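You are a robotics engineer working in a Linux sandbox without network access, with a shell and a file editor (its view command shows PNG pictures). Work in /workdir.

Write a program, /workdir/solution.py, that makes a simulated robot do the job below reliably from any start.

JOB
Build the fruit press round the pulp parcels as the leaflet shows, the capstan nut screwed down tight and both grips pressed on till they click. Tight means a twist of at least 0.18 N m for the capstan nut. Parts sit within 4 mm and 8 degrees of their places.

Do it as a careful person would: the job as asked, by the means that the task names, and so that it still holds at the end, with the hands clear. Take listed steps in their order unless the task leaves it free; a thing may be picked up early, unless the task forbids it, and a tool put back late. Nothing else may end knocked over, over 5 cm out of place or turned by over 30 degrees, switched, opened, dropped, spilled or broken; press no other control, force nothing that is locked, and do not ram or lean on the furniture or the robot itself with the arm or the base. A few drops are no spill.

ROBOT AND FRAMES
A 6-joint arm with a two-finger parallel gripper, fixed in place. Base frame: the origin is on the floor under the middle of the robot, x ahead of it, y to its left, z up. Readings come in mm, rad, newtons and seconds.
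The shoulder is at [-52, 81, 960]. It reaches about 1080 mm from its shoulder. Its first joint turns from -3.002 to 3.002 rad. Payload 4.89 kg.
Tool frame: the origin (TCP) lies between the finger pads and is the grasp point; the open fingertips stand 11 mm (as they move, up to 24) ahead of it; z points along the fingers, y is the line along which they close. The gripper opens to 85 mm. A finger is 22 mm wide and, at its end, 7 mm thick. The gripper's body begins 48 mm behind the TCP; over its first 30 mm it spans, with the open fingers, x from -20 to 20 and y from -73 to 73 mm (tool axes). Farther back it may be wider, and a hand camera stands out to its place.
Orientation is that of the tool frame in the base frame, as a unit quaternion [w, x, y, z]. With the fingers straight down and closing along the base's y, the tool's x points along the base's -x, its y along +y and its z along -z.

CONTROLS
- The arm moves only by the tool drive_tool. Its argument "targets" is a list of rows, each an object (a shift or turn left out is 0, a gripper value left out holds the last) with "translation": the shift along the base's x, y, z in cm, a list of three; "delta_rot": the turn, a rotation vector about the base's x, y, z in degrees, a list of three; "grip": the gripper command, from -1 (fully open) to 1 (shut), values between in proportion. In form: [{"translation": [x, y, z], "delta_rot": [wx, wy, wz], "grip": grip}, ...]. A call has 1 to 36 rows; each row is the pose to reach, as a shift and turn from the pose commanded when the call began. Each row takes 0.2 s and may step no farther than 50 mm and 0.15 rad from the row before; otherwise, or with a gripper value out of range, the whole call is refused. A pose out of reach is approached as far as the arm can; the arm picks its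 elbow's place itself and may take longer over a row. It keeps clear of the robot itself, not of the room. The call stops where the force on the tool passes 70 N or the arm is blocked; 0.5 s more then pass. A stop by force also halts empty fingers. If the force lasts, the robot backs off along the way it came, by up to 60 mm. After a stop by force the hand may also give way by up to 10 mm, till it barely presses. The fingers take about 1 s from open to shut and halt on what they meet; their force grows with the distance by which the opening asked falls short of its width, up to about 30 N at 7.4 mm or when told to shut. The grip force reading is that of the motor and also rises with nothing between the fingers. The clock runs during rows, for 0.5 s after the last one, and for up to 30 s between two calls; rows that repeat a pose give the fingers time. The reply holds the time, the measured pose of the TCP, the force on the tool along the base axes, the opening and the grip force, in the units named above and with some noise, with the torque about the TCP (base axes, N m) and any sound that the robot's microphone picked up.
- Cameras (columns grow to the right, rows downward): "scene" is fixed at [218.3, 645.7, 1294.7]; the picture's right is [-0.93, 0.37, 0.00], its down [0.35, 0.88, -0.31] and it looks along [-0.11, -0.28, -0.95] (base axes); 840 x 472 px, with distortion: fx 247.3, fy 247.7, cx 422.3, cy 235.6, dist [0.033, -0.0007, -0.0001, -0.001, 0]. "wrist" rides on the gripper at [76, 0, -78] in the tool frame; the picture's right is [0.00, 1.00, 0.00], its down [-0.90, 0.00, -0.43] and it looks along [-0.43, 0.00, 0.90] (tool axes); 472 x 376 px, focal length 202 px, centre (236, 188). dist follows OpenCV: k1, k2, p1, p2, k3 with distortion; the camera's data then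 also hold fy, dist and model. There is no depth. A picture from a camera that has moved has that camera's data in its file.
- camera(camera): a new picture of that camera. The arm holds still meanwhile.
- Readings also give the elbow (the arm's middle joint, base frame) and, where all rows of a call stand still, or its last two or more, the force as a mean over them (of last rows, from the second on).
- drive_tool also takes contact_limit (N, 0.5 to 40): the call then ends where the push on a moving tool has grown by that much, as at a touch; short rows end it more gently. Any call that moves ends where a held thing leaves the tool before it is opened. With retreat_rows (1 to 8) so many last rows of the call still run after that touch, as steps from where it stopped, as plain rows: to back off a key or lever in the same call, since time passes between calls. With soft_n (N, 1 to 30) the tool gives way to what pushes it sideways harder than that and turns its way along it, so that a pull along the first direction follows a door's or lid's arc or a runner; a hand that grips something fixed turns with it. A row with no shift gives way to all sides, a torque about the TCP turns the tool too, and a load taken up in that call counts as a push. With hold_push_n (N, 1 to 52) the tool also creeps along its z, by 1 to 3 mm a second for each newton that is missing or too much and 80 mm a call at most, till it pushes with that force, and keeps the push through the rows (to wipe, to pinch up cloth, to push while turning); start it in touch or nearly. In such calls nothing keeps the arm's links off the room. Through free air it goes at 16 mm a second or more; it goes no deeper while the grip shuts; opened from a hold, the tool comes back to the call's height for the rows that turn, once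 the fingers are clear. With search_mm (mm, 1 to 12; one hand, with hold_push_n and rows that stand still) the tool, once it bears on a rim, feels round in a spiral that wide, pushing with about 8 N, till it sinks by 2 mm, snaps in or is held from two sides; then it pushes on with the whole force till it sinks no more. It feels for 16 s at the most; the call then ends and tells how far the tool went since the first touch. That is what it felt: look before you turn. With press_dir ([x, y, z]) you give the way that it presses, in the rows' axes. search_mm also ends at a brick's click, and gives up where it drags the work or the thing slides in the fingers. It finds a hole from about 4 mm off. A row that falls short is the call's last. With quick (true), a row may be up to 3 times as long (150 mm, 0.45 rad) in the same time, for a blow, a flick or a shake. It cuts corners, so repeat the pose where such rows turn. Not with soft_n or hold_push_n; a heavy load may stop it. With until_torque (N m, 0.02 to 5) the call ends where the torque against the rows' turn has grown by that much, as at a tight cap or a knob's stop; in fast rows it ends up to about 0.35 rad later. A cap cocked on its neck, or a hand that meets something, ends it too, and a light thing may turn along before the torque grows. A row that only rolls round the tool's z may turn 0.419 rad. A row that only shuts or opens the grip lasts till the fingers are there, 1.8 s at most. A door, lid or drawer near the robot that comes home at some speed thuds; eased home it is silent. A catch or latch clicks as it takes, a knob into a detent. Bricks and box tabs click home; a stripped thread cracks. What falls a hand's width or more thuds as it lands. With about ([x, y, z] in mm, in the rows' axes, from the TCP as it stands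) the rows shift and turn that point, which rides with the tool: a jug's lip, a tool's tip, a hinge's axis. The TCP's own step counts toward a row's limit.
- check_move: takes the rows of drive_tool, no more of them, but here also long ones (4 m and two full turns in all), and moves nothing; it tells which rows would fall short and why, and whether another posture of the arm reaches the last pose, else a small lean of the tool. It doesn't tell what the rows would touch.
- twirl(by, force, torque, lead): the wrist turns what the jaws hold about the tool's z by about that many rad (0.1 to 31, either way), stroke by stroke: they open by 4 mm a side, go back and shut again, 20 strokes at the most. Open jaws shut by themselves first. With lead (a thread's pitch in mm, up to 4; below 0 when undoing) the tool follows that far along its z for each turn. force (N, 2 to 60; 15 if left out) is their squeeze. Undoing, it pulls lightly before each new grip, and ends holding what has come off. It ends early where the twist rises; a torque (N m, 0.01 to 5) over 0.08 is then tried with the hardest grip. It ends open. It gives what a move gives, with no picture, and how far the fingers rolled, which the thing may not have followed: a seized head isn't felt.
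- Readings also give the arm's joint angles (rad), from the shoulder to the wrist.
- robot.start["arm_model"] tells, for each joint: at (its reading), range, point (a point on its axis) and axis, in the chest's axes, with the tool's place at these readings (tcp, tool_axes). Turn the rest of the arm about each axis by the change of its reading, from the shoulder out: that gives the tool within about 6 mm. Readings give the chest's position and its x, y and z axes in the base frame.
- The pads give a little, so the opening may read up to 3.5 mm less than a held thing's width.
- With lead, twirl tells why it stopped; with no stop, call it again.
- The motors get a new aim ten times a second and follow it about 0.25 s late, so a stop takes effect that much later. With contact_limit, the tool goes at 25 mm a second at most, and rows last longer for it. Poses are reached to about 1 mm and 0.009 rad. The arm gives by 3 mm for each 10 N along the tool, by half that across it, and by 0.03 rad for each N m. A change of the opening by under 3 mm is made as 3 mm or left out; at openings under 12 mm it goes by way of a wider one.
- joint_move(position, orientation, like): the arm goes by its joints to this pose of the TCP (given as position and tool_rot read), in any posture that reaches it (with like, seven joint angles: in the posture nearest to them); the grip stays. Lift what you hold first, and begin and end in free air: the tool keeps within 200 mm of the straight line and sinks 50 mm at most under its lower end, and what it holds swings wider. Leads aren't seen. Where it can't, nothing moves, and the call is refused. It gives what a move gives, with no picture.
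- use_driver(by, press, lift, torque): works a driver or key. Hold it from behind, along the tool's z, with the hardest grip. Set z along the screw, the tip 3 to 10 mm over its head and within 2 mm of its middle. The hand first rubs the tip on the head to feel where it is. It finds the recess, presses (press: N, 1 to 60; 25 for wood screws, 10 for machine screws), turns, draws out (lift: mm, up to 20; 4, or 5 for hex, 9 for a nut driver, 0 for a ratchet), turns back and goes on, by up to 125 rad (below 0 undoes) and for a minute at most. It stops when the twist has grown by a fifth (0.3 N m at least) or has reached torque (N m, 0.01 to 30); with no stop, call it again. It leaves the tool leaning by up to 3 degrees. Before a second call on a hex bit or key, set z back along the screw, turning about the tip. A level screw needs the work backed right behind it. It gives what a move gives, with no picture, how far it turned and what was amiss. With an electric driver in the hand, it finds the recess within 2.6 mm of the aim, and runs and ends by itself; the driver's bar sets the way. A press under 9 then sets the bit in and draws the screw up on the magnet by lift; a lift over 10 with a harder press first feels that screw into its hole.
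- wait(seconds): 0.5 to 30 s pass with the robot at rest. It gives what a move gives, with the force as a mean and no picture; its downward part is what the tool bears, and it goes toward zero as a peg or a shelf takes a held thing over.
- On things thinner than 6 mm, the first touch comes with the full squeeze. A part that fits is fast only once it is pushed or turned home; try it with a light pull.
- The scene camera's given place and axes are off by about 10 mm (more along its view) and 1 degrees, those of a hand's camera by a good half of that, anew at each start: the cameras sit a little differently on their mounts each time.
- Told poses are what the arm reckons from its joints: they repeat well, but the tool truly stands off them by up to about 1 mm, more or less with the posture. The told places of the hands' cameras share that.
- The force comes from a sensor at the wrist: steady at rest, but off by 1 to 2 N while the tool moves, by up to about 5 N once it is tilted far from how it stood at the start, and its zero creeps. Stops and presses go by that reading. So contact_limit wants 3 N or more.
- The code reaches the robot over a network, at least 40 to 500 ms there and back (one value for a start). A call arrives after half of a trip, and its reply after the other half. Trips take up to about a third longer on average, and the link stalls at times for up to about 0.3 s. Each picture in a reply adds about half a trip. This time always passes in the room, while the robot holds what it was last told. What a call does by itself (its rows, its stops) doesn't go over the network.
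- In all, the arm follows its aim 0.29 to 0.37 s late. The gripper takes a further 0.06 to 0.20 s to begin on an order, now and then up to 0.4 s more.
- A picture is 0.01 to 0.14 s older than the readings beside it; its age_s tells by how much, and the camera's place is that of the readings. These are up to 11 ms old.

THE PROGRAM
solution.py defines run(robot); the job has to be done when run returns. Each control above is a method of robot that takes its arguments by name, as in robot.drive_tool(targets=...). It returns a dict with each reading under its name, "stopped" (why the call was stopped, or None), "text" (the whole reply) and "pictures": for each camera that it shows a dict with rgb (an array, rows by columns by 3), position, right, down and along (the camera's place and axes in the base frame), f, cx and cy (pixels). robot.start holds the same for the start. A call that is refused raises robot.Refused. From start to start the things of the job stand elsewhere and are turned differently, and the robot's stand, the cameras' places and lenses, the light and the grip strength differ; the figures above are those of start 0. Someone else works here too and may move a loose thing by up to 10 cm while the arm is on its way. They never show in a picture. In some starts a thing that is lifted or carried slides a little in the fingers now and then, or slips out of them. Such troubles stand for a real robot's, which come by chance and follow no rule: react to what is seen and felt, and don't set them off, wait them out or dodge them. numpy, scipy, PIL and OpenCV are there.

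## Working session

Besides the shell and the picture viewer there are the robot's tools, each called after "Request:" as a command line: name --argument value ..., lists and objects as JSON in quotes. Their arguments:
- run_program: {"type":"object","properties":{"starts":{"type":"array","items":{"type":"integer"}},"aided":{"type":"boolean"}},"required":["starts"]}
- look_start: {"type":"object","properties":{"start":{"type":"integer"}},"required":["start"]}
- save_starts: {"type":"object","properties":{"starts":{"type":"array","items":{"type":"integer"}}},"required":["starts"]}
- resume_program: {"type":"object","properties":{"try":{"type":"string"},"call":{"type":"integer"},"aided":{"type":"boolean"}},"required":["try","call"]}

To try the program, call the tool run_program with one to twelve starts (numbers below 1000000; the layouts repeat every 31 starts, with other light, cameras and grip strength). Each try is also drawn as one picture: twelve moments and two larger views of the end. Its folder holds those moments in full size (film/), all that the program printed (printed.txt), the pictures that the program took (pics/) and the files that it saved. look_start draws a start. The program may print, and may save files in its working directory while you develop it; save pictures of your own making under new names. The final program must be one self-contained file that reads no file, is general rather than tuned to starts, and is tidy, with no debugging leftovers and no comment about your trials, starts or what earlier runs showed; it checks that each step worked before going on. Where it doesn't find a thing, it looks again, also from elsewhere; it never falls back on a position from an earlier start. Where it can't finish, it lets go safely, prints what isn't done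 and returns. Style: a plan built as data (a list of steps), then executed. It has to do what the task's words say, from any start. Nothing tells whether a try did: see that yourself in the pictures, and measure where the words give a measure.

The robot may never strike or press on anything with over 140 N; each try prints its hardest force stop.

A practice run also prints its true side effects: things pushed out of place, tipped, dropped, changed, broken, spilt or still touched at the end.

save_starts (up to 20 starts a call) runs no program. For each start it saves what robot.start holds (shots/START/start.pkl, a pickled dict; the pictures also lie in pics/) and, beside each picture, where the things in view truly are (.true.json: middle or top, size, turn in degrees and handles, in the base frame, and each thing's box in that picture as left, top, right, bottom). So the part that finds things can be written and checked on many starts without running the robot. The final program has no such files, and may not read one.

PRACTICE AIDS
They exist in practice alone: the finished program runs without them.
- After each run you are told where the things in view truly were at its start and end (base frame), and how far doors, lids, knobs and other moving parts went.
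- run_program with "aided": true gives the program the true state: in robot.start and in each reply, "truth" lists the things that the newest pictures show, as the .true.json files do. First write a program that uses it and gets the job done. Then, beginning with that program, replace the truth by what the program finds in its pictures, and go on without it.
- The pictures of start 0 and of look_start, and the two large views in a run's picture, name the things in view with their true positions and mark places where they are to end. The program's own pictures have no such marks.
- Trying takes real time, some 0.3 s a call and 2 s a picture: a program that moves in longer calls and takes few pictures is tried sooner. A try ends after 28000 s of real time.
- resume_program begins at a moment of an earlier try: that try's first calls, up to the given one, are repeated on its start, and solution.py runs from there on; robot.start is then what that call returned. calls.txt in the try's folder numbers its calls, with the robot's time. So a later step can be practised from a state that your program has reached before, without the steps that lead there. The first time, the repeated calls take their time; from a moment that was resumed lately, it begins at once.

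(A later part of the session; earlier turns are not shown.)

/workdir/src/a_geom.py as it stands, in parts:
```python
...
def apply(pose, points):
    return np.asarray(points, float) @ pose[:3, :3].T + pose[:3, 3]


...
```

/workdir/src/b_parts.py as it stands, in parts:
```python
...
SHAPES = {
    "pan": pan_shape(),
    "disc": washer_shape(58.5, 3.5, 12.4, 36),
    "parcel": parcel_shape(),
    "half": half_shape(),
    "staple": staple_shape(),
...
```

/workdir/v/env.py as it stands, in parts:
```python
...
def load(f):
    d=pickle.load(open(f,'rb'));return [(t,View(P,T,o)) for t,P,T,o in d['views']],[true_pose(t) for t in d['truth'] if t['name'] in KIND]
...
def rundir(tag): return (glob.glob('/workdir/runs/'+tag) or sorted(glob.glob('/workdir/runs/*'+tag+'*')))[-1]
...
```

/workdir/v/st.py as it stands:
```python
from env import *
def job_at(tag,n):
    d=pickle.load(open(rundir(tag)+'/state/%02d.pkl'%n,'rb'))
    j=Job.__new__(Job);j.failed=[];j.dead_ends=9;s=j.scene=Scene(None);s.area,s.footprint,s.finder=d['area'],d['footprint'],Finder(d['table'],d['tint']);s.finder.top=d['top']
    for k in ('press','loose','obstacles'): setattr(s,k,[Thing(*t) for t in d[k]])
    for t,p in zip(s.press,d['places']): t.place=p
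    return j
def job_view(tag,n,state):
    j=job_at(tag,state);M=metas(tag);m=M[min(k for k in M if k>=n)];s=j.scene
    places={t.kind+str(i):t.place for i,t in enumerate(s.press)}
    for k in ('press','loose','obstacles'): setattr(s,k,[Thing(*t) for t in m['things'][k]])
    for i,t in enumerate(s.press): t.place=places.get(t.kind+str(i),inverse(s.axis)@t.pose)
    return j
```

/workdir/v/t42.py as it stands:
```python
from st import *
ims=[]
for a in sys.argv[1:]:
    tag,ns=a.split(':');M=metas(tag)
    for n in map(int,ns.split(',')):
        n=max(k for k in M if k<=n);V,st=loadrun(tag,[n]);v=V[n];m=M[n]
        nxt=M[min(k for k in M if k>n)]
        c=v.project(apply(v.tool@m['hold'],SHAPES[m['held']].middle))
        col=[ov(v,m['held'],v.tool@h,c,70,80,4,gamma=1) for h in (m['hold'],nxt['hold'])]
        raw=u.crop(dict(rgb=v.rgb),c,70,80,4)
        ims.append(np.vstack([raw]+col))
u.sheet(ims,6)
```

```bash
cd /workdir/v; cat > t55.py <<'E'
from env import *
d=rundir('050_start230');last=None
meta=pickle.load(open(d+'/views.pkl','rb'))
for n in sorted(meta):
    th=meta[n].get('things')
    if th:
        g=[apply(T,SHAPES['grip'].middle).round().tolist() for k,T in th['loose'] if k=='grip']
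        if g!=last: print(n,g)
        last=g
E
OMP_NUM_THREADS=1 python3 t55.py; sed -n '/^\[3[56][0-9] /,/^\[380/p' ../runs/050_start223/log.txt | cut -c1-220 | head -40; sed -n '/^\[394/,/^\[435/p' ../runs/050_start223/log.txt | grep -v held | cut -c1-160;  OMP_NUM_THREADS=1 python3 t42.py 050_start223:394,396,428,452
```

```text
2 []
39 [[631.0, -115.0, 753.0], [1108.0, 343.0, 752.0]]
294 [[631.0, -115.0, 752.0], [1108.0, 343.0, 752.0]]
303 [[1108.0, 343.0, 752.0]]
314 []
342 [[677.0, -268.0, 752.0]]
347 [[676.0, -269.0, 752.0]]
356 []
[350 804s]   drive_tool {} z 1005.9 F [0.2, -0.9, -0.8] T [0.15, 0.05, 0.0] op 44.4 0.0 hardest press of base, trunk or arm so far: 77 N|stops so far: 3
[351 808s]   drive_tool {} z 1043.3 F [-0.3, -0.1, -0.2] T [0.04, -0.04, -0.01] op 85.2 0.1 hardest press of base, trunk or arm so far: 77 N|stops so far: 3
[352 808s] onpress nut ag 0.82 n 508 [  0.1  -0.2 190.8] [  0.    0.  135.1] moved [-1.   0.1  0.5]
[352 808s] press [ 0.1  0.1 -0.2 -0. ] ag 0.73 n 3249 own [0.6 0.5 0.5]
[352 808s] onpress nut ag 0.82 n 533 [  0.2  -0.1 191.1] [  0.    0.  135.1] moved [-0.1  0.   0.3]
[353 811s]   wait {'seconds': 0.5} z 1043.3 F [-0.2, 0.1, -0.4] T [0.01, -0.02, -0.01] op 85.2 0.1 mean force: [-0.18, -0.12, -0.23]|hardest press of base, trunk or arm so far: 77 N|stops so far: 3
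[353 811s] ===== 14 first grip pressed on real 1046 cpu 57
[353 811s] move grip lean 0 cost 3.5 tilt 0 cam low w 23 back [0. 0. 0.] -> press tilt 86 lean 86 at [ 543. -225.  751.] r 533 cpu 0.2
[354 815s]   drive_tool {} z 807.7 F [0.4, -0.5, 0.5] T [0.07, 0.06, 0.04] op 85.2 0.1 hardest press of base, trunk or arm so far: 77 N|stops so far: 3
[355 815s] recheck grip True [-0.1 -0.4  0.2] [-0.   1.7  0.1] ag 0.86 at [ 544. -224.  750.]
[356 817s]   drive_tool {} z 799.0 F [-0.3, -0.9, 0.2] T [0.12, -0.03, 0.02] op 38.4 0.1 hardest press of base, trunk or arm so far: 77 N|stops so far: 3
[357 820s]   drive_tool {'contact_limit': 6.0} z 766.4 F [0.4, -0.2, 0.2] T [0.02, 0.08, 0.03] op 38.4 0.1 hardest press of base, trunk or arm so far: 77 N|stops so far: 3
[358 821s]   drive_tool {} z 766.5 F [-0.1, -0.3, 0.5] T [0.05, 0.0, 0.02] op 23.6 38.9 mean force: [0.04, -0.41, 0.43]|hardest press of base, trunk or arm so far: 77 N|stops so far: 3
[359 823s]   drive_tool {'contact_limit': 18.0} z 791.6 F [0.2, -0.3, 0.1] T [0.05, 0.04, -0.01] op 23.6 38.9 hardest press of base, trunk or arm so far: 77 N|stops so far: 3
[360 823s] held grip True [-0.4 -0.1 -0.1] [ 0.2  0.2 -0.2] ag 0.91 n 136 fits 2 op 23.6 Fz 0.1
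[361 831s]   drive_tool {} z 999.3 F [3.5, 1.4, 2.0] T [0.22, 0.11, -0.58] op 23.6 39.2 hardest press of base, trunk or arm so far: 77 N|stops so far: 3
[362 831s] held grip True [-0.1  0.2  0. ] [-0.   0.1 -0.4] ag 0.89 n 136 fits 2 op 23.6 Fz 2.0
[362 831s] press [-0.2 -1.9 -0.7 -0. ] ag 0.58 n 745 own [0.4 0.8 0.2]
[363 833s]   drive_tool {} z 989.8 F [3.0, 0.7, 2.4] T [0.27, 0.12, -0.49] op 23.6 39.2 hardest press of base, trunk or arm so far: 77 N|stops so far: 3
[364 835s]   drive_tool {'contact_limit': 6.0} z 983.9 F [4.0, 1.3, 2.8] T [0.24, 0.11, -0.62] op 23.6 38.4 hardest press of base, trunk or arm so far: 77 N|stops so far: 3|stopped in row 8: the force on the tool changed
[365 836s]   drive_tool {} z 992.3 F [3.4, 1.2, 2.6] T [0.3, 0.13, -0.58] op 23.6 39.0 hardest press of base, trunk or arm so far: 77 N|stops so far: 3
[366 836s] held grip True [-0.1 -0.   0.1] [0.3 0.1 0.2] ag 0.85 n 135 fits 2 op 23.6 Fz 2.6
[366 836s] press [0.1 0.3 0.2 0.3] ag 0.63 n 731 own [0.3 0.4 0.3]
[367 837s]   drive_tool {} z 990.0 F [3.2, 1.0, 2.6] T [0.31, 0.12, -0.54] op 23.6 38.9 hardest press of base, trunk or arm so far: 77 N|stops so far: 3
[368 840s]   drive_tool {'contact_limit': 6.0} z 982.9 F [2.7, 1.6, 2.4] T [0.28, 0.13, -0.47] op 23.6 39.5 hardest press of base, trunk or arm so far: 77 N|stops so far: 3|stopped in row 9: the force on the tool changed
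[369 841s]   drive_tool {} z 992.5 F [2.8, 0.8, 2.2] T [0.25, 0.12, -0.5] op 23.6 39.0 hardest press of base, trunk or arm so far: 77 N|stops so far: 3
[370 841s] held grip True [-0.4 -0.  -0.2] [0.6 0.3 1. ] ag 0.85 n 133 fits 2 op 23.6 Fz 2.2
[370 841s] press [-0.   0.2  0.1 -0.1] ag 0.66 n 695 own [0.1 0.3 0.3]
[371 842s]   drive_tool {} z 990.3 F [3.3, 1.1, 2.2] T [0.23, 0.12, -0.55] op 23.6 38.4 hardest press of base, trunk or arm so far: 77 N|stops so far: 3
[372 845s]   drive_tool {'contact_limit': 6.0} z 982.3 F [3.5, 0.7, 2.8] T [0.33, 0.14, -0.58] op 23.6 38.7 hardest press of base, trunk or arm so far: 77 N|stops so far: 3|stopped in row 9: the force on the tool changed
[373 846s]   drive_tool {} z 993.4 F [3.0, 1.6, 1.1] T [0.09, 0.11, -0.53] op 23.6 39.0 hardest press of base, trunk or arm so far: 77 N|stops so far: 3
[374 846s] held grip True [-0.5  0.   1. ] [0.8 3.5 0.7] ag 0.86 n 135 fits 1 op 23.6 Fz 1.1
[374 846s] press [-0.  -0.1 -0.2 -0.3] ag 0.66 n 800 own [0.1 0.2 0.1]
[374 846s] !!!!! Setback the grip has turned too far in the fingers
[375 847s]   wait {'seconds': 0.5} z 993.2 F [2.9, 1.2, 1.4] T [0.13, 0.11, -0.5] op 23.6 39.1 mean force: [2.87, 1.22, 1.29]|hardest press of base, trunk or arm so far: 77 N|stops so far: 3
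[376 854s]   drive_tool {} z 813.4 F [-0.4, 0.4, 0.7] T [-0.05, -0.04, 0.02] op 23.6 38.8 hardest press of base, trunk or arm so far: 77 N|stops so far: 3
[377 858s]   drive_tool {'contact_limit': 6.0} z 766.3 F [-0.6, -0.1, 2.4] T [0.05, -0.04, 0.02] op 23.6 38.6 hardest press of base, trunk or arm so far: 77 N|stops so far: 3
[378 860s]   drive_tool {} z 764.9 F [0.3, -0.6, 0.0] T [0.09, 0.04, 0.02] op 32.0 0.0 mean force: [0.01, -0.36, 0.74]|hardest press of base, trunk or arm so far: 77 N|stops so far: 3
[379 862s]   drive_tool {} z 810.4 F [-1.0, -0.6, -0.1] T [0.1, -0.13, 0.02] op 32.0 0.0 hardest press of base, trunk or arm so far: 77 N|stops so far: 3
[379 862s] put_back -> None
[395 897s]   drive_tool {} z 998.7 F [3.0, 1.8, 2.7] T [0.3, 0.12, -0.52] op 23.2 38.7 hardest press of base, trunk or arm so far: 77 N|stops so far: 3
[396 897s] press [-1.2 -0.8 -0.4  0.4] ag 0.56 n 707 own [0.2 0.2 0.2]
[397 899s]   drive_tool {} z 989.8 F [3.5, 1.0, 2.4] T [0.28, 0.14, -0.54] op 23.2 39.0 hardest press of base, trunk or arm so far: 77 N|stops so far: 3
[398 901s]   drive_tool {'contact_limit': 6.0} z 983.7 F [3.4, 1.0, 3.4] T [0.33, 0.15, -0.51] op 23.2 38.7 hardest press of base, trunk or arm so far: 77 N|sto
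[399 902s]   drive_tool {} z 993.2 F [3.5, 1.3, 1.9] T [0.2, 0.12, -0.59] op 23.2 38.5 hardest press of base, trunk or arm so far: 77 N|stops so far: 3
[400 902s] press [-0.8  0.7  0.  -0.2] ag 0.69 n 778 own [0.5 0.3 0.3]
[401 903s]   drive_tool {} z 989.0 F [3.4, 0.8, 2.4] T [0.29, 0.13, -0.54] op 23.2 38.8 hardest press of base, trunk or arm so far: 77 N|stops so far: 3
[402 905s]   drive_tool {'contact_limit': 6.0} z 983.2 F [3.7, 1.5, 2.9] T [0.33, 0.14, -0.58] op 23.2 38.5 hardest press of base, trunk or arm so far: 77 N|sto
[403 906s]   drive_tool {} z 992.7 F [3.2, 1.4, 2.5] T [0.27, 0.13, -0.55] op 23.2 38.4 hardest press of base, trunk or arm so far: 77 N|stops so far: 3
[404 906s] press [ 0.1 -0.3  0.1  0. ] ag 0.67 n 684 own [0.2 0.2 0.3]
[405 908s]   drive_tool {} z 990.3 F [4.0, 1.2, 2.9] T [0.33, 0.16, -0.62] op 23.2 38.8 hardest press of base, trunk or arm so far: 77 N|stops so far: 3
[406 910s]   drive_tool {'contact_limit': 6.0} z 983.6 F [3.6, 0.5, 3.9] T [0.35, 0.16, -0.53] op 23.2 38.7 hardest press of base, trunk or arm so far: 77 N|sto
[407 911s]   drive_tool {} z 992.7 F [3.8, 1.2, 1.8] T [0.18, 0.12, -0.63] op 23.2 39.0 hardest press of base, trunk or arm so far: 77 N|stops so far: 3
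[408 911s] press [0.3 0.1 0.  0. ] ag 0.62 n 657 own [0.1 0.1 0.1]
[409 912s]   drive_tool {} z 989.5 F [3.4, 1.4, 2.2] T [0.25, 0.16, -0.56] op 23.2 39.0 hardest press of base, trunk or arm so far: 77 N|stops so far: 3
[410 914s]   drive_tool {'contact_limit': 6.0} z 983.6 F [3.6, 1.2, 3.7] T [0.32, 0.16, -0.56] op 23.2 39.3 hardest press of base, trunk or arm so far: 77 N|sto
[411 915s]   drive_tool {} z 992.7 F [3.5, 0.9, 1.9] T [0.21, 0.14, -0.58] op 23.2 38.7 hardest press of base, trunk or arm so far: 77 N|stops so far: 3
[412 915s] press [-0.2  0.1  0.3  0. ] ag 0.62 n 650 own [0.  0.1 0.1]
[413 917s]   drive_tool {} z 990.0 F [3.4, 0.1, 2.4] T [0.29, 0.17, -0.51] op 23.2 38.6 hardest press of base, trunk or arm so far: 77 N|stops so far: 3
[414 920s]   drive_tool {'contact_limit': 6.0} z 975.7 F [4.6, 1.4, 1.9] T [0.28, 0.14, -0.57] op 23.2 38.3 hardest press of base, trunk or arm so far: 77 N|sto
[415 921s]   drive_tool {} z 993.9 F [3.5, 1.2, 2.0] T [0.23, 0.16, -0.58] op 23.2 39.0 hardest press of base, trunk or arm so far: 77 N|stops so far: 3
[416 921s] press [-0.1 -0.1 -0.4 -0. ] ag 0.68 n 758 own [0.1 0.1 0.1]
[417 922s]   drive_tool {} z 990.1 F [2.8, 1.7, 1.7] T [0.16, 0.14, -0.5] op 23.2 38.6 hardest press of base, trunk or arm so far: 77 N|stops so far: 3
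[418 924s]   drive_tool {'contact_limit': 6.0} z 983.7 F [3.4, 0.7, 3.2] T [0.23, 0.16, -0.52] op 23.2 38.5 hardest press of base, trunk or arm so far: 77 N|sto
[419 925s]   drive_tool {} z 992.7 F [3.5, 0.9, 1.9] T [0.21, 0.15, -0.55] op 23.2 38.8 hardest press of base, trunk or arm so far: 77 N|stops so far: 3
[420 925s] press [-0.   0.1  0.3 -0.2] ag 0.66 n 642 own [0.1 0.1 0.1]
[421 927s]   drive_tool {} z 990.0 F [3.8, 0.3, 2.9] T [0.35, 0.18, -0.57] op 23.2 38.7 hardest press of base, trunk or arm so far: 77 N|stops so far: 3
[422 929s]   drive_tool {'contact_limit': 6.0} z 983.5 F [4.1, 1.1, 3.6] T [0.27, 0.15, -0.61] op 23.2 38.0 hardest press of base, trunk or arm so far: 77 N|sto
[423 930s]   drive_tool {} z 992.8 F [3.5, 0.8, 2.5] T [0.27, 0.16, -0.56] op 23.2 38.8 hardest press of base, trunk or arm so far: 77 N|stops so far: 3
[424 930s] press [ 0.3 -0.  -0.2 -0.1] ag 0.66 n 655 own [0.1 0.1 0.2]
[425 931s]   drive_tool {} z 990.3 F [2.9, 1.2, 2.7] T [0.29, 0.16, -0.48] op 23.2 39.0 hardest press of base, trunk or arm so far: 77 N|stops so far: 3
[426 933s]   drive_tool {'contact_limit': 6.0} z 983.7 F [3.8, 1.0, 3.3] T [0.28, 0.13, -0.57] op 23.2 38.6 hardest press of base, trunk or arm so far: 77 N|sto
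[427 934s]   drive_tool {} z 992.2 F [3.7, 1.5, 2.3] T [0.26, 0.16, -0.62] op 23.2 39.1 hardest press of base, trunk or arm so far: 77 N|stops so far: 3
[428 934s] press [-0.5  0.2 -0.   0. ] ag 0.60 n 629 own [0.1 0.1 0.1]
[429 936s]   drive_tool {} z 989.6 F [3.5, 0.8, 2.0] T [0.22, 0.13, -0.56] op 23.2 38.6 hardest press of base, trunk or arm so far: 77 N|stops so far: 3
[430 939s]   drive_tool {'contact_limit': 6.0} z 970.2 F [3.9, 0.9, 4.6] T [0.32, 0.14, -0.54] op 23.2 39.2 hardest press of base, trunk or arm so far: 77 N|sto
[430 939s] lowered grip [0.1 2.8 2.7]
[431 940s]   drive_tool {} z 970.1 F [3.3, 1.1, 2.9] T [0.31, 0.15, -0.54] op 31.6 0.0 mean force: [3.34, 1.06, 3.05]|hardest press of base, trunk or arm so far
[432 942s]   drive_tool {} z 1019.4 F [3.2, 1.1, 2.1] T [0.22, 0.12, -0.53] op 31.6 0.0 hardest press of base, trunk or arm so far: 77 N|stops so far: 3
[433 943s]   drive_tool {} z 1025.9 F [3.1, 0.4, 2.2] T [0.22, 0.12, -0.49] op 31.6 0.1 hardest press of base, trunk or arm so far: 77 N|stops so far: 3
[434 948s]   drive_tool {} z 1026.6 F [-0.5, -1.1, 0.2] T [0.14, -0.07, 0.03] op 85.2 0.0 hardest press of base, trunk or arm so far: 77 N|stops so far: 3
[435 948s] press [-0.3  1.5  0.   0.3] ag 0.73 n 2942 own [0.5 1.9 0.7]
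```

View /workdir/v/t.png

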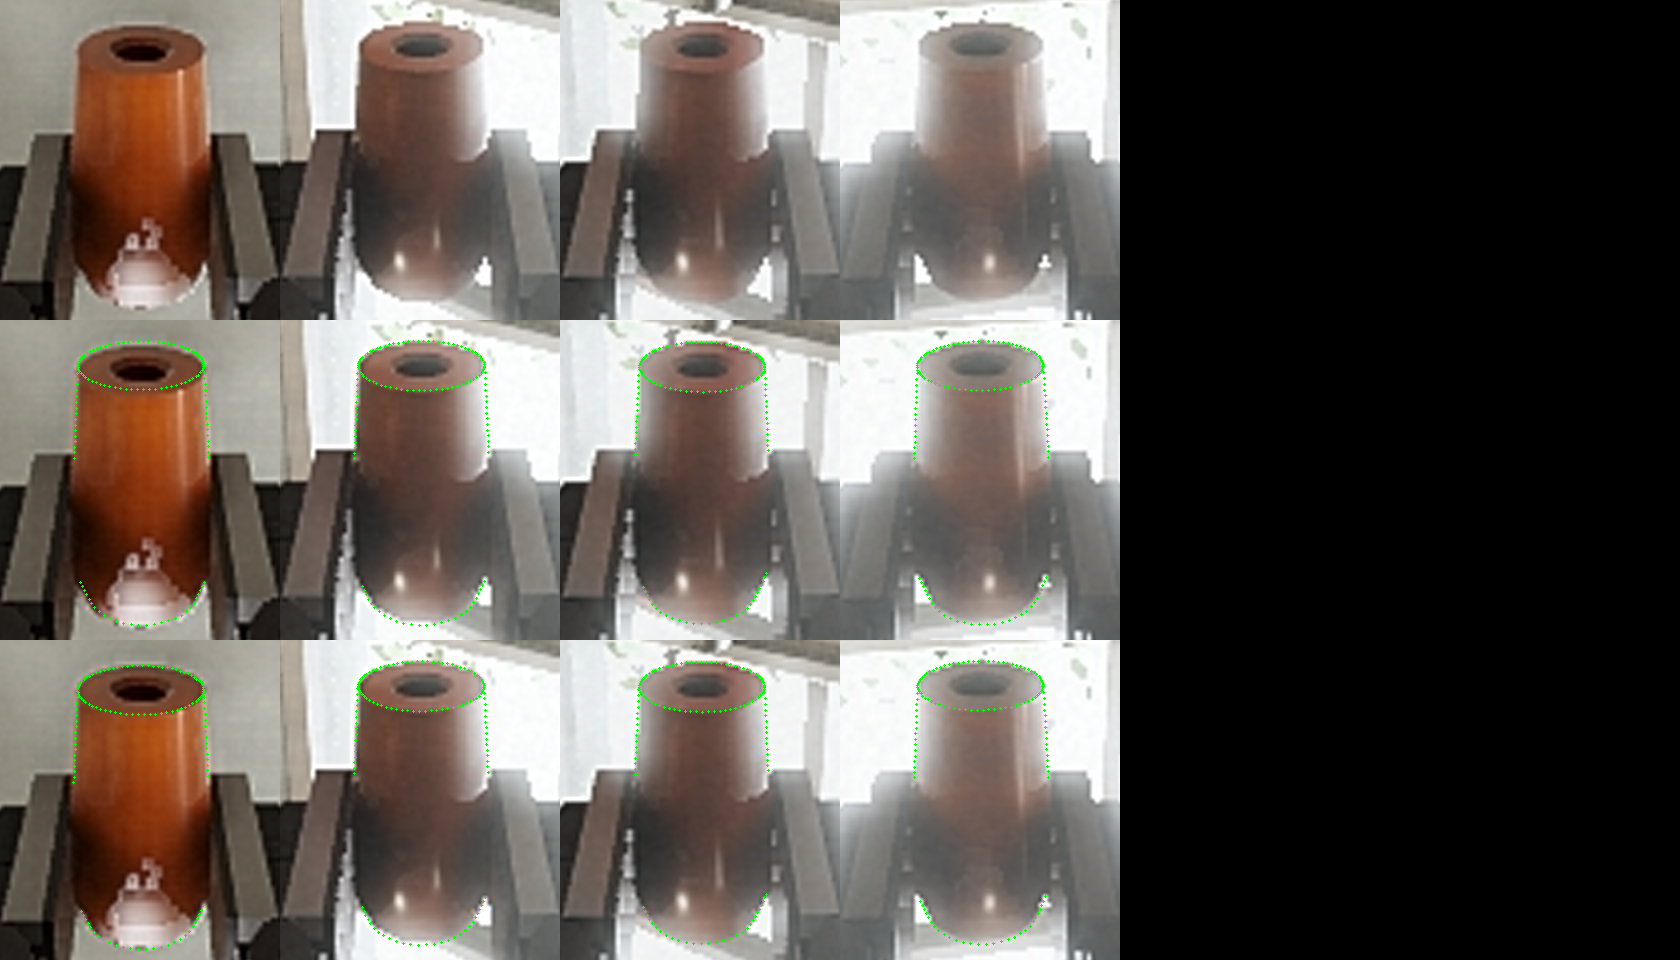

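```bash
cd /workdir && ls src && wc -l src/*.py && cat build.sh && ls runs | tail -5
```

```text
a_geom.py
b_parts.py
base.py
c_fit.py
d_find.py
e_arm.py
f_plan.py
g_scene.py
h_job.py
x1.py
x10.py
x11.py
x12.py
x13.py
x2.py
x3.py
x4.py
x5.py
x6.py
x7.py
x8.py
x9.py
xd.py
z_debug.py
   244 src/a_geom.py
   173 src/b_parts.py
    67 src/base.py
   113 src/c_fit.py
   402 src/d_find.py
   218 src/e_arm.py
   417 src/f_plan.py
   337 src/g_scene.py
   467 src/h_job.py
    21 src/x1.py
    20 src/x10.py
    24 src/x11.py
    20 src/x12.py
     3 src/x13.py
    24 src/x2.py
    16 src/x3.py
     8 src/x4.py
    25 src/x5.py
    19 src/x6.py
    35 src/x7.py
    18 src/x8.py
    44 src/x9.py
     2 src/xd.py
   118 src/z_debug.py
  2835 total
#!/bin/bash
# ./build.sh final | ./build.sh [STOP] [state.pkl] | EXTRA=src/x.py ./build.sh
cd /workdir; cat src/[a-h]_*.py > solution.py
if [ "$1" != final ]; then
  cat $EXTRA /dev/null src/z_debug.py >> solution.py
  echo "STOP = ${1:-None}" >> solution.py
  if [ -n "$2" ]; then python3 -c "
import pickle,sys;b=open('$2','rb').read();print('RESUME = pickle.loads(%r)'%b);print('resume at call',pickle.loads(b)['call'],file=sys.stderr)" >> solution.py; else echo "RESUME = None" >> solution.py; fi
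fi
python3 -m py_compile solution.py
050_start233
051_start223
051_start251
051_start256
051_start267
```

```bash
cd /workdir && cat src/h_job.py
```

```text
# ---------------------------------------------------------------- the job

TOUCH, FIRM, PULL = 6.0, 13.0, 18.0
# Offsets along and across the camera's line of sight for the goes at lowering a part into its place.
NUDGES = [(0, 0), (0, 0), (0, 0), (1.8, 0), (-1.8, 0), (0, 1.8), (0, -1.8), (3.4, 0), (-3.4, 0)]
PITCH, TIGHT = 2.0, 0.32
GRIP_PUSHES = (14, 22, 31, 41, 52)
# What a fit or a plan raises on degenerate data; like a setback, it calls for a new look and another go.
MISCALCULATIONS = (ValueError, QhullError, cv2.error)


def sits_at(thing, place):
    count = SYMMETRY.get(thing.kind, 1)
    turned = 0 if count == ROUND else wrap(count * (heading(thing.pose) - heading(place))) / count
    return norm((thing.pose - place)[:3, 3]) < 3.2 and abs(turned) < 6.5 * DEG and thing.pose[2, 2] > np.cos(5 * DEG)


def fingertips_on(thing):
    """The tool pose with the shut fingertips on the middle of a part's top, leant as far as the arm's reach asks."""
    top = np.array([*thing.pose[:2, 3], thing.top])
    for tilt in np.arange(0, 41, 4) * DEG:
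        tool = hand_pose(top, bearing(top), tilt)
        tips = apply(tool, pad_corners(0.0))
        tool = shift(*top - tips[tips[:, 2] < tips[:, 2].min() + 0.3].mean(0)) @ tool
        if Posture(raised(tool, 30)).slack > 6:
            break
    return tool


class Job:
    """The steps of building the press."""

    def __init__(self, robot):
        self.arm = Arm(robot)
        self.scene = Scene(self.arm)
        self.part = None  # the part being worked on, whose pose is in doubt after a setback
        self.move = None  # the move being made
        self.failed = []  # the grasps of this step that did not get the part into its place
        self.dead_ends = 0  # how often in this step no grasp was found, so that the part had to be measured anew

    def persist(self, action, *arguments):
        """Does a step, with further goes after setbacks."""
        self.failed, self.dead_ends, setbacks = [], 0, set()
        for _ in range(20):
            try:
                action(self, *arguments)
                self.part = self.move = None
                return
            except (Setback, *MISCALCULATIONS) as setback:
                setbacks.add(str(setback))
                self.recover()
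        raise Trouble("; ".join(sorted(setbacks)))

    def recover(self):
        """Gets back to an empty hand in free air."""
        arm, scene = self.arm, self.scene
        for tries_left in (3, 2, 1, 0):
            try:
                arm.rest()
                if scene.held and (arm.gripping or (self.move.width < 7 and not arm.dropped)):
                    (self.put_back if tries_left else self.let_go)()
                elif scene.held:
                    scene.held.pose, scene.held = arm.tool @ scene.hold, None
                elif arm.gripping:
                    arm.set_opening(arm.opening + RELEASE_PLAY)
                self.rise(max(scene.finder.table + 105, lowest(arm.aim, arm.opening) + 20))
                break
            except (Setback, *MISCALCULATIONS):
                continue
        if self.move:
            self.failed.append(self.move.grasp)
        scene.mislay(self.part)
        self.part = self.move = None

    # Planning

    def wary(self, grasps):
        """The grasps, with a higher cost for those that have failed."""
        return [(cost + sum(near(grasp, other, 8, 20 * DEG) for other in self.failed) ** 2, grasp, width)
                for cost, grasp, width in grasps]

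    def ways_to_fit(self, kind):
        """Moves towards fitting a part of this kind, from the most direct one on; some may be empty."""
        scene = self.scene
        rooms = [(thing, scene.room(thing)) for thing in scene.parts(kind)]
        standing = [(thing, room) for thing, room in rooms if thing.lean < SLIGHT_LEAN]
        places = sorted(scene.free_places(kind), key=lambda place: -distance_out(place[:3, 3]))
        # The far staple or grip goes first, as its place leaves the hand fewer ways to come.
        targets = [pose for place in places[:1 if kind in ("staple", "grip") else 2] for pose in alike(kind, place)]
        grasps = self.wary(grasps_of(kind))
        seating = [entry for entry in grasps if kind != "nut" or entry[1][2, 2] < -0.999]
        yield cheapest(best_transfer(room, thing, targets, seating) for thing, room in standing)
        pinches = [(thing, room, self.wary(pinches_of(thing, room.table))) for thing, room in rooms]
        if kind == "staple":
            targets = [pose for place in places for pose in alike(kind, place)]
            yield cheapest(best_pinch(room, thing, some, targets) for thing, room, some in pinches)
            flat = self.wary(pinches_of(Thing(kind, FLAT_STAPLE), 0.0))
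            yield cheapest(best_detour(room, thing, some, room.free_spots(kind), targets, flat)
                           for thing, room, some in pinches)
        else:
            yield cheapest(best_detour(room, thing, grasps, room.free_spots(kind), targets, seating)
                           for thing, room in standing)
        yield cheapest(best_pinch(room, thing, some) for thing, room, some in pinches)
        skewed = [(thing, room, self.wary(pinches_of(thing, room.table, SKEWS))) for thing, room in rooms]
        yield cheapest(best_pinch(room, thing, some) for thing, room, some in skewed)
        yield cheapest(best_pinch(room, thing, self.wary(pinches_of(thing, room.table, depths=(4, 0))))
                       for thing, room in rooms)
        yield cheapest(self.best_clearing(thing, some + more) for (thing, _, some), (_, _, more) in zip(pinches, skewed))

    def best_clearing(self, wanted, pinches):
        """The easiest way to move aside a part that keeps the hand from the wanted one."""
        scene = self.scene
        others = [other for other in scene.loose
                  if other is not wanted and other.kind != "staple" and other.lean < SLIGHT_LEAN]
        bare = scene.room().only([thing for thing in scene.things(wanted) if thing not in others])
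        move, moves = best_pinch(bare, wanted, pinches), []
        if not move.thing:
            return move
        tool, opening = move.source @ move.grasp, opened(move.width)
        arm = [np.linspace(start, end, 9) for start, end, _ in Posture(tool).links]
        shunned = np.vstack(arm + [apply(tool, hand_bulk(round(opening)).corners)])[:, :2]

        def in_the_way(thing):
            return bare.only([thing]).crowding(tool, opening, back=move.back) == np.inf

        for other in filter(in_the_way, others):
            room = scene.room(other)
            spots = (spot for spot in room.free_spots(other.kind, shunned) if not in_the_way(Thing(other.kind, spot)))
            moves.append(best_detour(room, other, self.wary(grasps_of(other.kind)), spots))
        return cheapest(moves)

    def choose_move(self, kind):
        """The most direct move that is not too hard, else the easiest one."""
        moves = []
        for move in self.ways_to_fit(kind):
            moves.append(move._replace(cost=move.cost + 3 * len(moves)))
            if cheapest(moves).cost < 20 + 4 * len(moves):
                break
        if not cheapest(moves).thing:
            self.part, self.dead_ends = self.scene.parts(kind)[0], self.dead_ends + 1
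            raise (Setback if self.dead_ends < 4 else Trouble)(f"there is no way to take hold of the {kind}")
        return cheapest(moves)

    # Handling

    def reach_for(self, thing, tool, opening, back=STRAIGHT_UP):
        """Looks at a part once more and brings the hand to this pose by it."""
        arm, scene, planned = self.arm, self.scene, thing.pose
        outside = shift(*back) @ tool
        hover = max(8, thing.top + 22 - lowest(outside, opening))
        wide = scene.room().gaps(raised(outside, hover), hand_bulk(85)).min() > 10
        scene.go(within_reach(raised(outside, hover)), 85.0 if wide else opening)
        view = arm.look()
        if not scene.recheck(view, thing):
            self.part = thing
            raise Setback(f"the {thing.kind} was not where it had been")
        scene.watch_neighbours(view, thing)
        change = thing.pose @ inverse(planned)
        change = raised(change, max(0, scene.finder.table + 2 - lowest(change @ tool, opening)))
        tool, outside = change @ tool, shift(*back) @ change @ tool
        if not near(thing.pose, planned, 7, 0.15) or scene.room(thing).crowding(tool, opening, 1.0, back) == np.inf:
            self.move = None
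            raise Setback(f"the {thing.kind} needs another grasp")
        self.part = thing
        arm.move(within_reach(raised(outside, hover - 8)), opening=opening)
        if back.any() and arm.feel(outside, TOUCH, slow_end=0):
            raise Setback(f"the hand met something on its way down to the {thing.kind}")
        if arm.feel(tool, TOUCH, slow_end=0):
            if back.any():
                arm.move(outside, step=10.0)
            raise Setback(f"the hand met something on its way in to the {thing.kind}")

    def take(self, move):
        """Picks a part up."""
        arm, scene, thing, self.move = self.arm, self.scene, move.thing, move
        self.reach_for(thing, move.source @ move.grasp, opened(move.width), move.back)
        arm.set_opening(0.0)
        if not (self.has_hold() and arm.opening < move.width + 6):
            arm.set_opening(opened(move.width))
            arm.move(shift(*move.back) @ arm.aim, step=10.0)
            raise Setback(f"the fingers missed the {thing.kind}")
        scene.held, scene.hold, arm.clicks, arm.dropped = thing, inverse(move.grasp), 0, False
        self.move = move._replace(source=shift(*move.out[:2]) @ arm.aim @ scene.hold)
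        for offset in (move.out, max(0, 25 - move.out[2]) * UP):
            if offset.any() and arm.feel(within_reach(shift(*offset) @ arm.aim), PULL, slow_end=0):
                self.move = move._replace(source=arm.aim @ scene.hold)
                raise Setback(f"the {thing.kind} did not come up with the hand")
        self.check_hold()

    def has_hold(self):
        return self.arm.opening > 0.4 * self.move.width - 2

    def check_hold(self):
        """Measures how the part sits in the hand; gives the picture."""
        view = self.arm.look()
        if not (self.has_hold() and self.scene.refit_held(view)):
            raise Setback(f"the {self.scene.held.kind} has slipped")
        self.move = self.move._replace(width=min(self.move.width, self.arm.opening + 3.5))
        return view

    def rise(self, level):
        """Goes straight up till the fingertips are at this level."""
        lack = level - lowest(self.arm.aim, self.arm.opening)
        if lack > 0:
            self.arm.move(within_reach(raised(self.arm.aim, lack), CARRYING_LEAN), step=10.0)

    def let_go(self):
        """Opens the fingers a little and draws clear of the part."""
        arm, scene = self.arm, self.scene
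        thing, scene.held = scene.held, None
        thing.pose = arm.tool @ scene.hold
        opening = opened(max(arm.opening, self.move.width), RELEASE_PLAY)
        arm.set_opening(opening)
        back = withdrawal(thing.kind, thing.pose, inverse(scene.hold), opening)
        if back.any():
            arm.feel(shift(*back) @ arm.aim, TOUCH, slow_end=0)
        self.rise(thing.top + 25)
        return thing

    def put_down(self, spot):
        """Sets the part in the hand on the table, at this spot if the hand can get there."""
        arm, scene = self.arm, self.scene
        thing, room, grasp = scene.held, scene.room(), inverse(scene.hold)
        tool, opening = spot @ grasp, opened(self.move.width, RELEASE_PLAY)
        if awkwardness(tool) + room.crowding(tool, opening, 0.5, withdrawal(thing.kind, spot, grasp, opening)) == np.inf:
            spot = best_release(room, thing, grasp, self.move.width)[1]
            if spot is None:
                raise Setback(f"there is no room to put the {thing.kind} down")
        scene.go(within_reach(raised(spot, 25) @ grasp))
        seen = scene.refit_held(arm.look())
        if seen:
            arm.move(raised(spot, 14) @ inverse(scene.hold))
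        arm.feel(raised(spot, -3) @ inverse(scene.hold), TOUCH, slow_end=10)
        if arm.dropped or not self.has_hold():
            raise Setback(f"the {thing.kind} has slipped")
        self.let_go().pose = spot
        if not seen or thing.lean > 0.02 or thing.bottom > room.table + 1:
            scene.mislay(thing)

    def put_back(self):
        """Takes the part in the hand back to where it came from."""
        taken_at = self.move.source @ self.move.grasp
        self.scene.go(within_reach(raised(taken_at, 25 + self.scene.held.shape.radius)), high=True)
        self.arm.feel(raised(taken_at, -1), TOUCH, slow_end=12)
        self.let_go()

    # Fitting

    def lower_into(self, place):
        """Brings the part in the hand down into its place on the press; gives that place in its carrier's frame."""
        arm, scene = self.arm, self.scene
        kind, opening = scene.held.kind, opened(self.move.width, RELEASE_PLAY)
        carrier, _, stations, entered = SEATS[kind]
        local = inverse(scene.frame(carrier)) @ place
        pushable = kind != "grip"  # a grip would only tip in the fingers

        def tool_at(outward, upward, nudge=(0, 0)):
            spot = scene.frame(carrier) @ local
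            out = (spot - scene.axis)[:2, 3] / max(1.0, gap(spot, scene.axis))
            return within_reach(shift(*outward * out + nudge, upward) @ spot @ inverse(scene.hold), CARRYING_LEAN)

        def height():
            return (arm.tool @ scene.hold - scene.frame(carrier) @ local)[2, 3]

        scene.go(tool_at(stations[0][0], stations[0][1] + 8))
        for attempt, (ahead, aside) in enumerate(NUDGES):
            if not scene.refit_press(self.check_hold()):
                scene.press_astray = True
                raise Setback("the press was not where it had been")
            room = scene.room()
            if room.crowding(tool_at(0, 0), opening, -0.7) == np.inf:
                _, place = room.easiest(kind, alike(kind, scene.frame(carrier) @ local), inverse(scene.hold), opening)
                if place is None:
                    raise Setback(f"the {kind} has turned too far in the fingers")
                local = inverse(scene.frame(carrier)) @ place
                scene.go(tool_at(stations[0][0], stations[0][1] + 8))
                continue
            closing = tool_at(0, 0)[:3, 1]
            nudge = (ahead * np.cross(closing, UP) + aside * closing)[:2]
            arm.move(tool_at(*stations[0], nudge))
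            if not any(arm.feel(tool_at(*station, nudge), TOUCH, slow_end=0) for station in stations[1:-1]):
                arm.feel(tool_at(stations[-1][0], -3, nudge), TOUCH, slow_start=12 if len(stations) == 2 else 6, slow_end=8)
            if pushable and not arm.dropped and height() > entered and attempt in (1, 4):
                arm.press_down(FIRM, search_mm=3)
            if pushable and not arm.dropped and height() > (entered if kind == "nut" else 2.5):
                arm.feel(raised(arm.aim, -4 - height()), FIRM, slow_start=6, slow_end=8)
            if arm.dropped or not self.has_hold():
                raise Setback(f"the {kind} has slipped")
            if height() < entered:
                return local
            arm.move(raised(arm.aim, stations[0][1] + 3 - height()), step=10.0)
        raise Setback(f"the {kind} does not go into its place")

    def bring(self, kind):
        """Fetches a part and lowers it into its place, which it gives in its carrier's frame; the part is still held."""
        for _ in range(6):
            self.part = self.move = None
            move = self.choose_move(kind)
            self.take(move)
            if self.scene.over_press(move.target[:3, 3]):
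                return self.lower_into(move.target)
            self.put_down(move.target)
            self.failed.append(move.grasp)
        raise Setback(f"the {kind} could not be brought to the press")

    def leave(self, local):
        """Leaves the part in the hand at its place on the press."""
        thing = self.let_go()
        thing.pose = self.scene.frame(SEATS[thing.kind].carrier) @ local
        self.scene.add_to_press(thing, local)
        return thing

    def found_seated(self, kind):
        """A part of this kind that has dropped right into its place, if any; from now on it counts as put there."""
        scene = self.scene
        for thing, place in itertools.product(scene.parts(kind), scene.free_places(kind)):
            if sits_at(thing, place):
                place = max(alike(kind, place), key=lambda same: same[:3, 0] @ thing.pose[:3, 0])
                thing.pose = shift(*thing.pose[:2, 3], place[2, 3]) @ turn(z=heading(thing.pose))
                scene.add_to_press(thing, inverse(scene.frame(SEATS[kind].carrier)) @ place)
                self.part = thing
                return thing
        return None

    def sits_right(self, thing):
        """Looks from up to three sides whether the part sits at its place."""
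        scene = self.scene
        for aside in np.array([0, 65, -65]) * DEG:
            view = scene.overlook(thing.middle, aside, 230)
            scene.refit_press(view)
            place = scene.frame(SEATS[thing.kind].carrier) @ thing.place
            lookalikes = [place @ change for change in LOOKALIKES.get(thing.kind, ())]
            agreement = scene.refit_on_press(view, thing, [place] + lookalikes)
            if agreement < 0.55:
                agreement = scene.refit_on_press(view, thing, [raised(place, up) for up in (0, 5, 10, 16)], (4, 4, 3, 0.1))
            if agreement > 0.45 and sits_at(thing, place):
                thing.pose = raised(thing.pose, (place - thing.pose)[2, 3])
                return True
        return False

    def reach_hub(self, nut):
        """Brings the open fingers round the nut's hub, across its arms."""
        def tool():
            return raised(min((pose @ grasps_of("nut")[0][1] for pose in alike("nut", nut.pose)), key=awkwardness), 1)
        self.scene.go(raised(tool(), 65), opened(HOLDS["nut"][0]))
        self.scene.refit_press(self.arm.look())
        self.arm.move(raised(tool(), 30))
        if self.arm.feel(tool(), TOUCH, slow_end=0):
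            raise Setback("the hand met something on its way down to the nut")

    def look_at_nut(self, nut):
        self.rise(nut.top + 25)
        view = self.scene.overlook(nut.middle, near=200)
        self.scene.refit_nut(view, nut)
        self.scene.refit_press(view)
        return self.scene.refit_nut(view, nut)

    # The steps

    def look_round(self):
        self.scene.take_stock(self.scene.measure_pan(self.scene.spot_pan()))

    def fit(self, kind):
        """Puts a part in its place on the press."""
        if not (self.found_seated(kind) or self.sits_right(self.leave(self.bring(kind)))):
            raise Setback(f"the {kind} does not stay in its place")

    def screw_down_nut(self):
        """Sets the nut on the spindle, if it is not there yet, and twirls it till it is tight on the plate."""
        arm, scene = self.arm, self.scene
        for nut in scene.on_press("nut"):
            if not self.look_at_nut(nut):
                self.part = nut
                raise Setback("the nut is not on the spindle")
            self.reach_hub(nut)
        if not scene.on_press("nut"):
            self.bring("nut")
            scene.held.pose = arm.tool @ scene.hold
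            scene.add_to_press(scene.held, np.eye(4))
            scene.held = self.part = None
        nut, seat = scene.on_press("nut")[0], (scene.axis @ SEATS["nut"].places[0])[2, 3]
        over_nut = (arm.tool - nut.pose)[2, 3]
        for _ in range(6):
            level = arm.tool[2, 3]
            tight = arm.twirl(by=19, lead=PITCH, torque=TIGHT)
            nut.pose = raised(nut.pose, arm.tool[2, 3] - level)
            seen = scene.refit_nut(arm.look(), nut)
            if not seen or (tight and nut.pose[2, 3] - seat < 3):
                break
            if tight:
                arm.twirl(by=-5, lead=-PITCH)
            else:
                arm.move(raised(arm.aim, min(0, nut.pose[2, 3] + over_nut + 1 - arm.aim[2, 3])))
        if not (self.look_at_nut(nut) and tight and nut.pose[2, 3] - seat < 3):
            raise Setback("the nut does not come down tight on the plate")

    def press_on_grip(self):
        """Sets a grip on a pin and presses on its top till it clicks."""
        arm, scene = self.arm, self.scene
        seated = self.found_seated("grip")
        grip = seated or self.leave(self.bring("grip"))
        scene.go(raised(fingertips_on(grip), 22), 85.0)
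        view = arm.look()
        scene.refit_press(view)
        if scene.refit_on_press(view, grip) < 0.35 and not seated:
            raise Setback("the grip does not stand on its pin")
        arm.set_opening(0.0)
        arm.move(raised(fingertips_on(grip), 12))
        touching = arm.feel(raised(fingertips_on(grip), -6), TOUCH, slow_end=12)
        for force in GRIP_PUSHES:
            if touching and not arm.clicks and abs(lowest(arm.tool, 0.0) - grip.top) < 7:
                arm.press_down(force)
        self.rise(grip.top + 25)
        if not arm.clicks:
            raise Setback("the grip did not click")
        arm.clicks = 0

    def check_nut(self):
        """Twists the nut once more, in case the work on the grips has loosened it."""
        arm, scene = self.arm, self.scene
        nut = scene.on_press("nut")[0]
        self.reach_hub(nut)
        arm.set_opening(0.0)
        before = arm.tool
        tight = not arm.follow([arm.aim @ turn(z=0.015 * (row + 1)) for row in range(36)], until_torque=TIGHT)
        for thing in [nut] + scene.on_press("grip"):
            thing.pose = about(nut.pose[:3, 3], turn(z=heading(arm.tool @ inverse(before)))) @ thing.pose
        arm.set_opening(opened(HOLDS["nut"][0], RELEASE_PLAY))
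        self.rise(nut.top + 110)
        if not tight:
            raise Setback("the nut has come loose")


PLAN = [
    ("find the pan and the parts", Job.look_round),
    ("drain disc over the spindle", Job.fit, "disc"),
    ("first pulp parcel", Job.fit, "parcel"),
    ("second pulp parcel", Job.fit, "parcel"),
    ("first basket half", Job.fit, "half"),
    ("second basket half", Job.fit, "half"),
    ("first locking staple", Job.fit, "staple"),
    ("second locking staple", Job.fit, "staple"),
    ("first pressing board", Job.fit, "board"),
    ("second pressing board", Job.fit, "board"),
    ("first pressing block", Job.fit, "block"),
    ("second pressing block", Job.fit, "block"),
    ("pressure plate", Job.fit, "plate"),
    ("capstan nut screwed down tight", Job.screw_down_nut),
    ("first grip pressed on", Job.press_on_grip),
    ("second grip pressed on", Job.press_on_grip),
    ("check that the nut is still tight", Job.check_nut),
]


def run(robot):
    job = Job(robot)
    for number, (_, action, *arguments) in enumerate(PLAN):
        try:
            job.persist(action, *arguments)
        except (Trouble, robot.Refused) as trouble:
            job.recover()
            print("Stopped:", trouble)
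            print("Not done:", "; ".join(step[0] for step in PLAN[number:]))
            return
    print("The press is built.")
```

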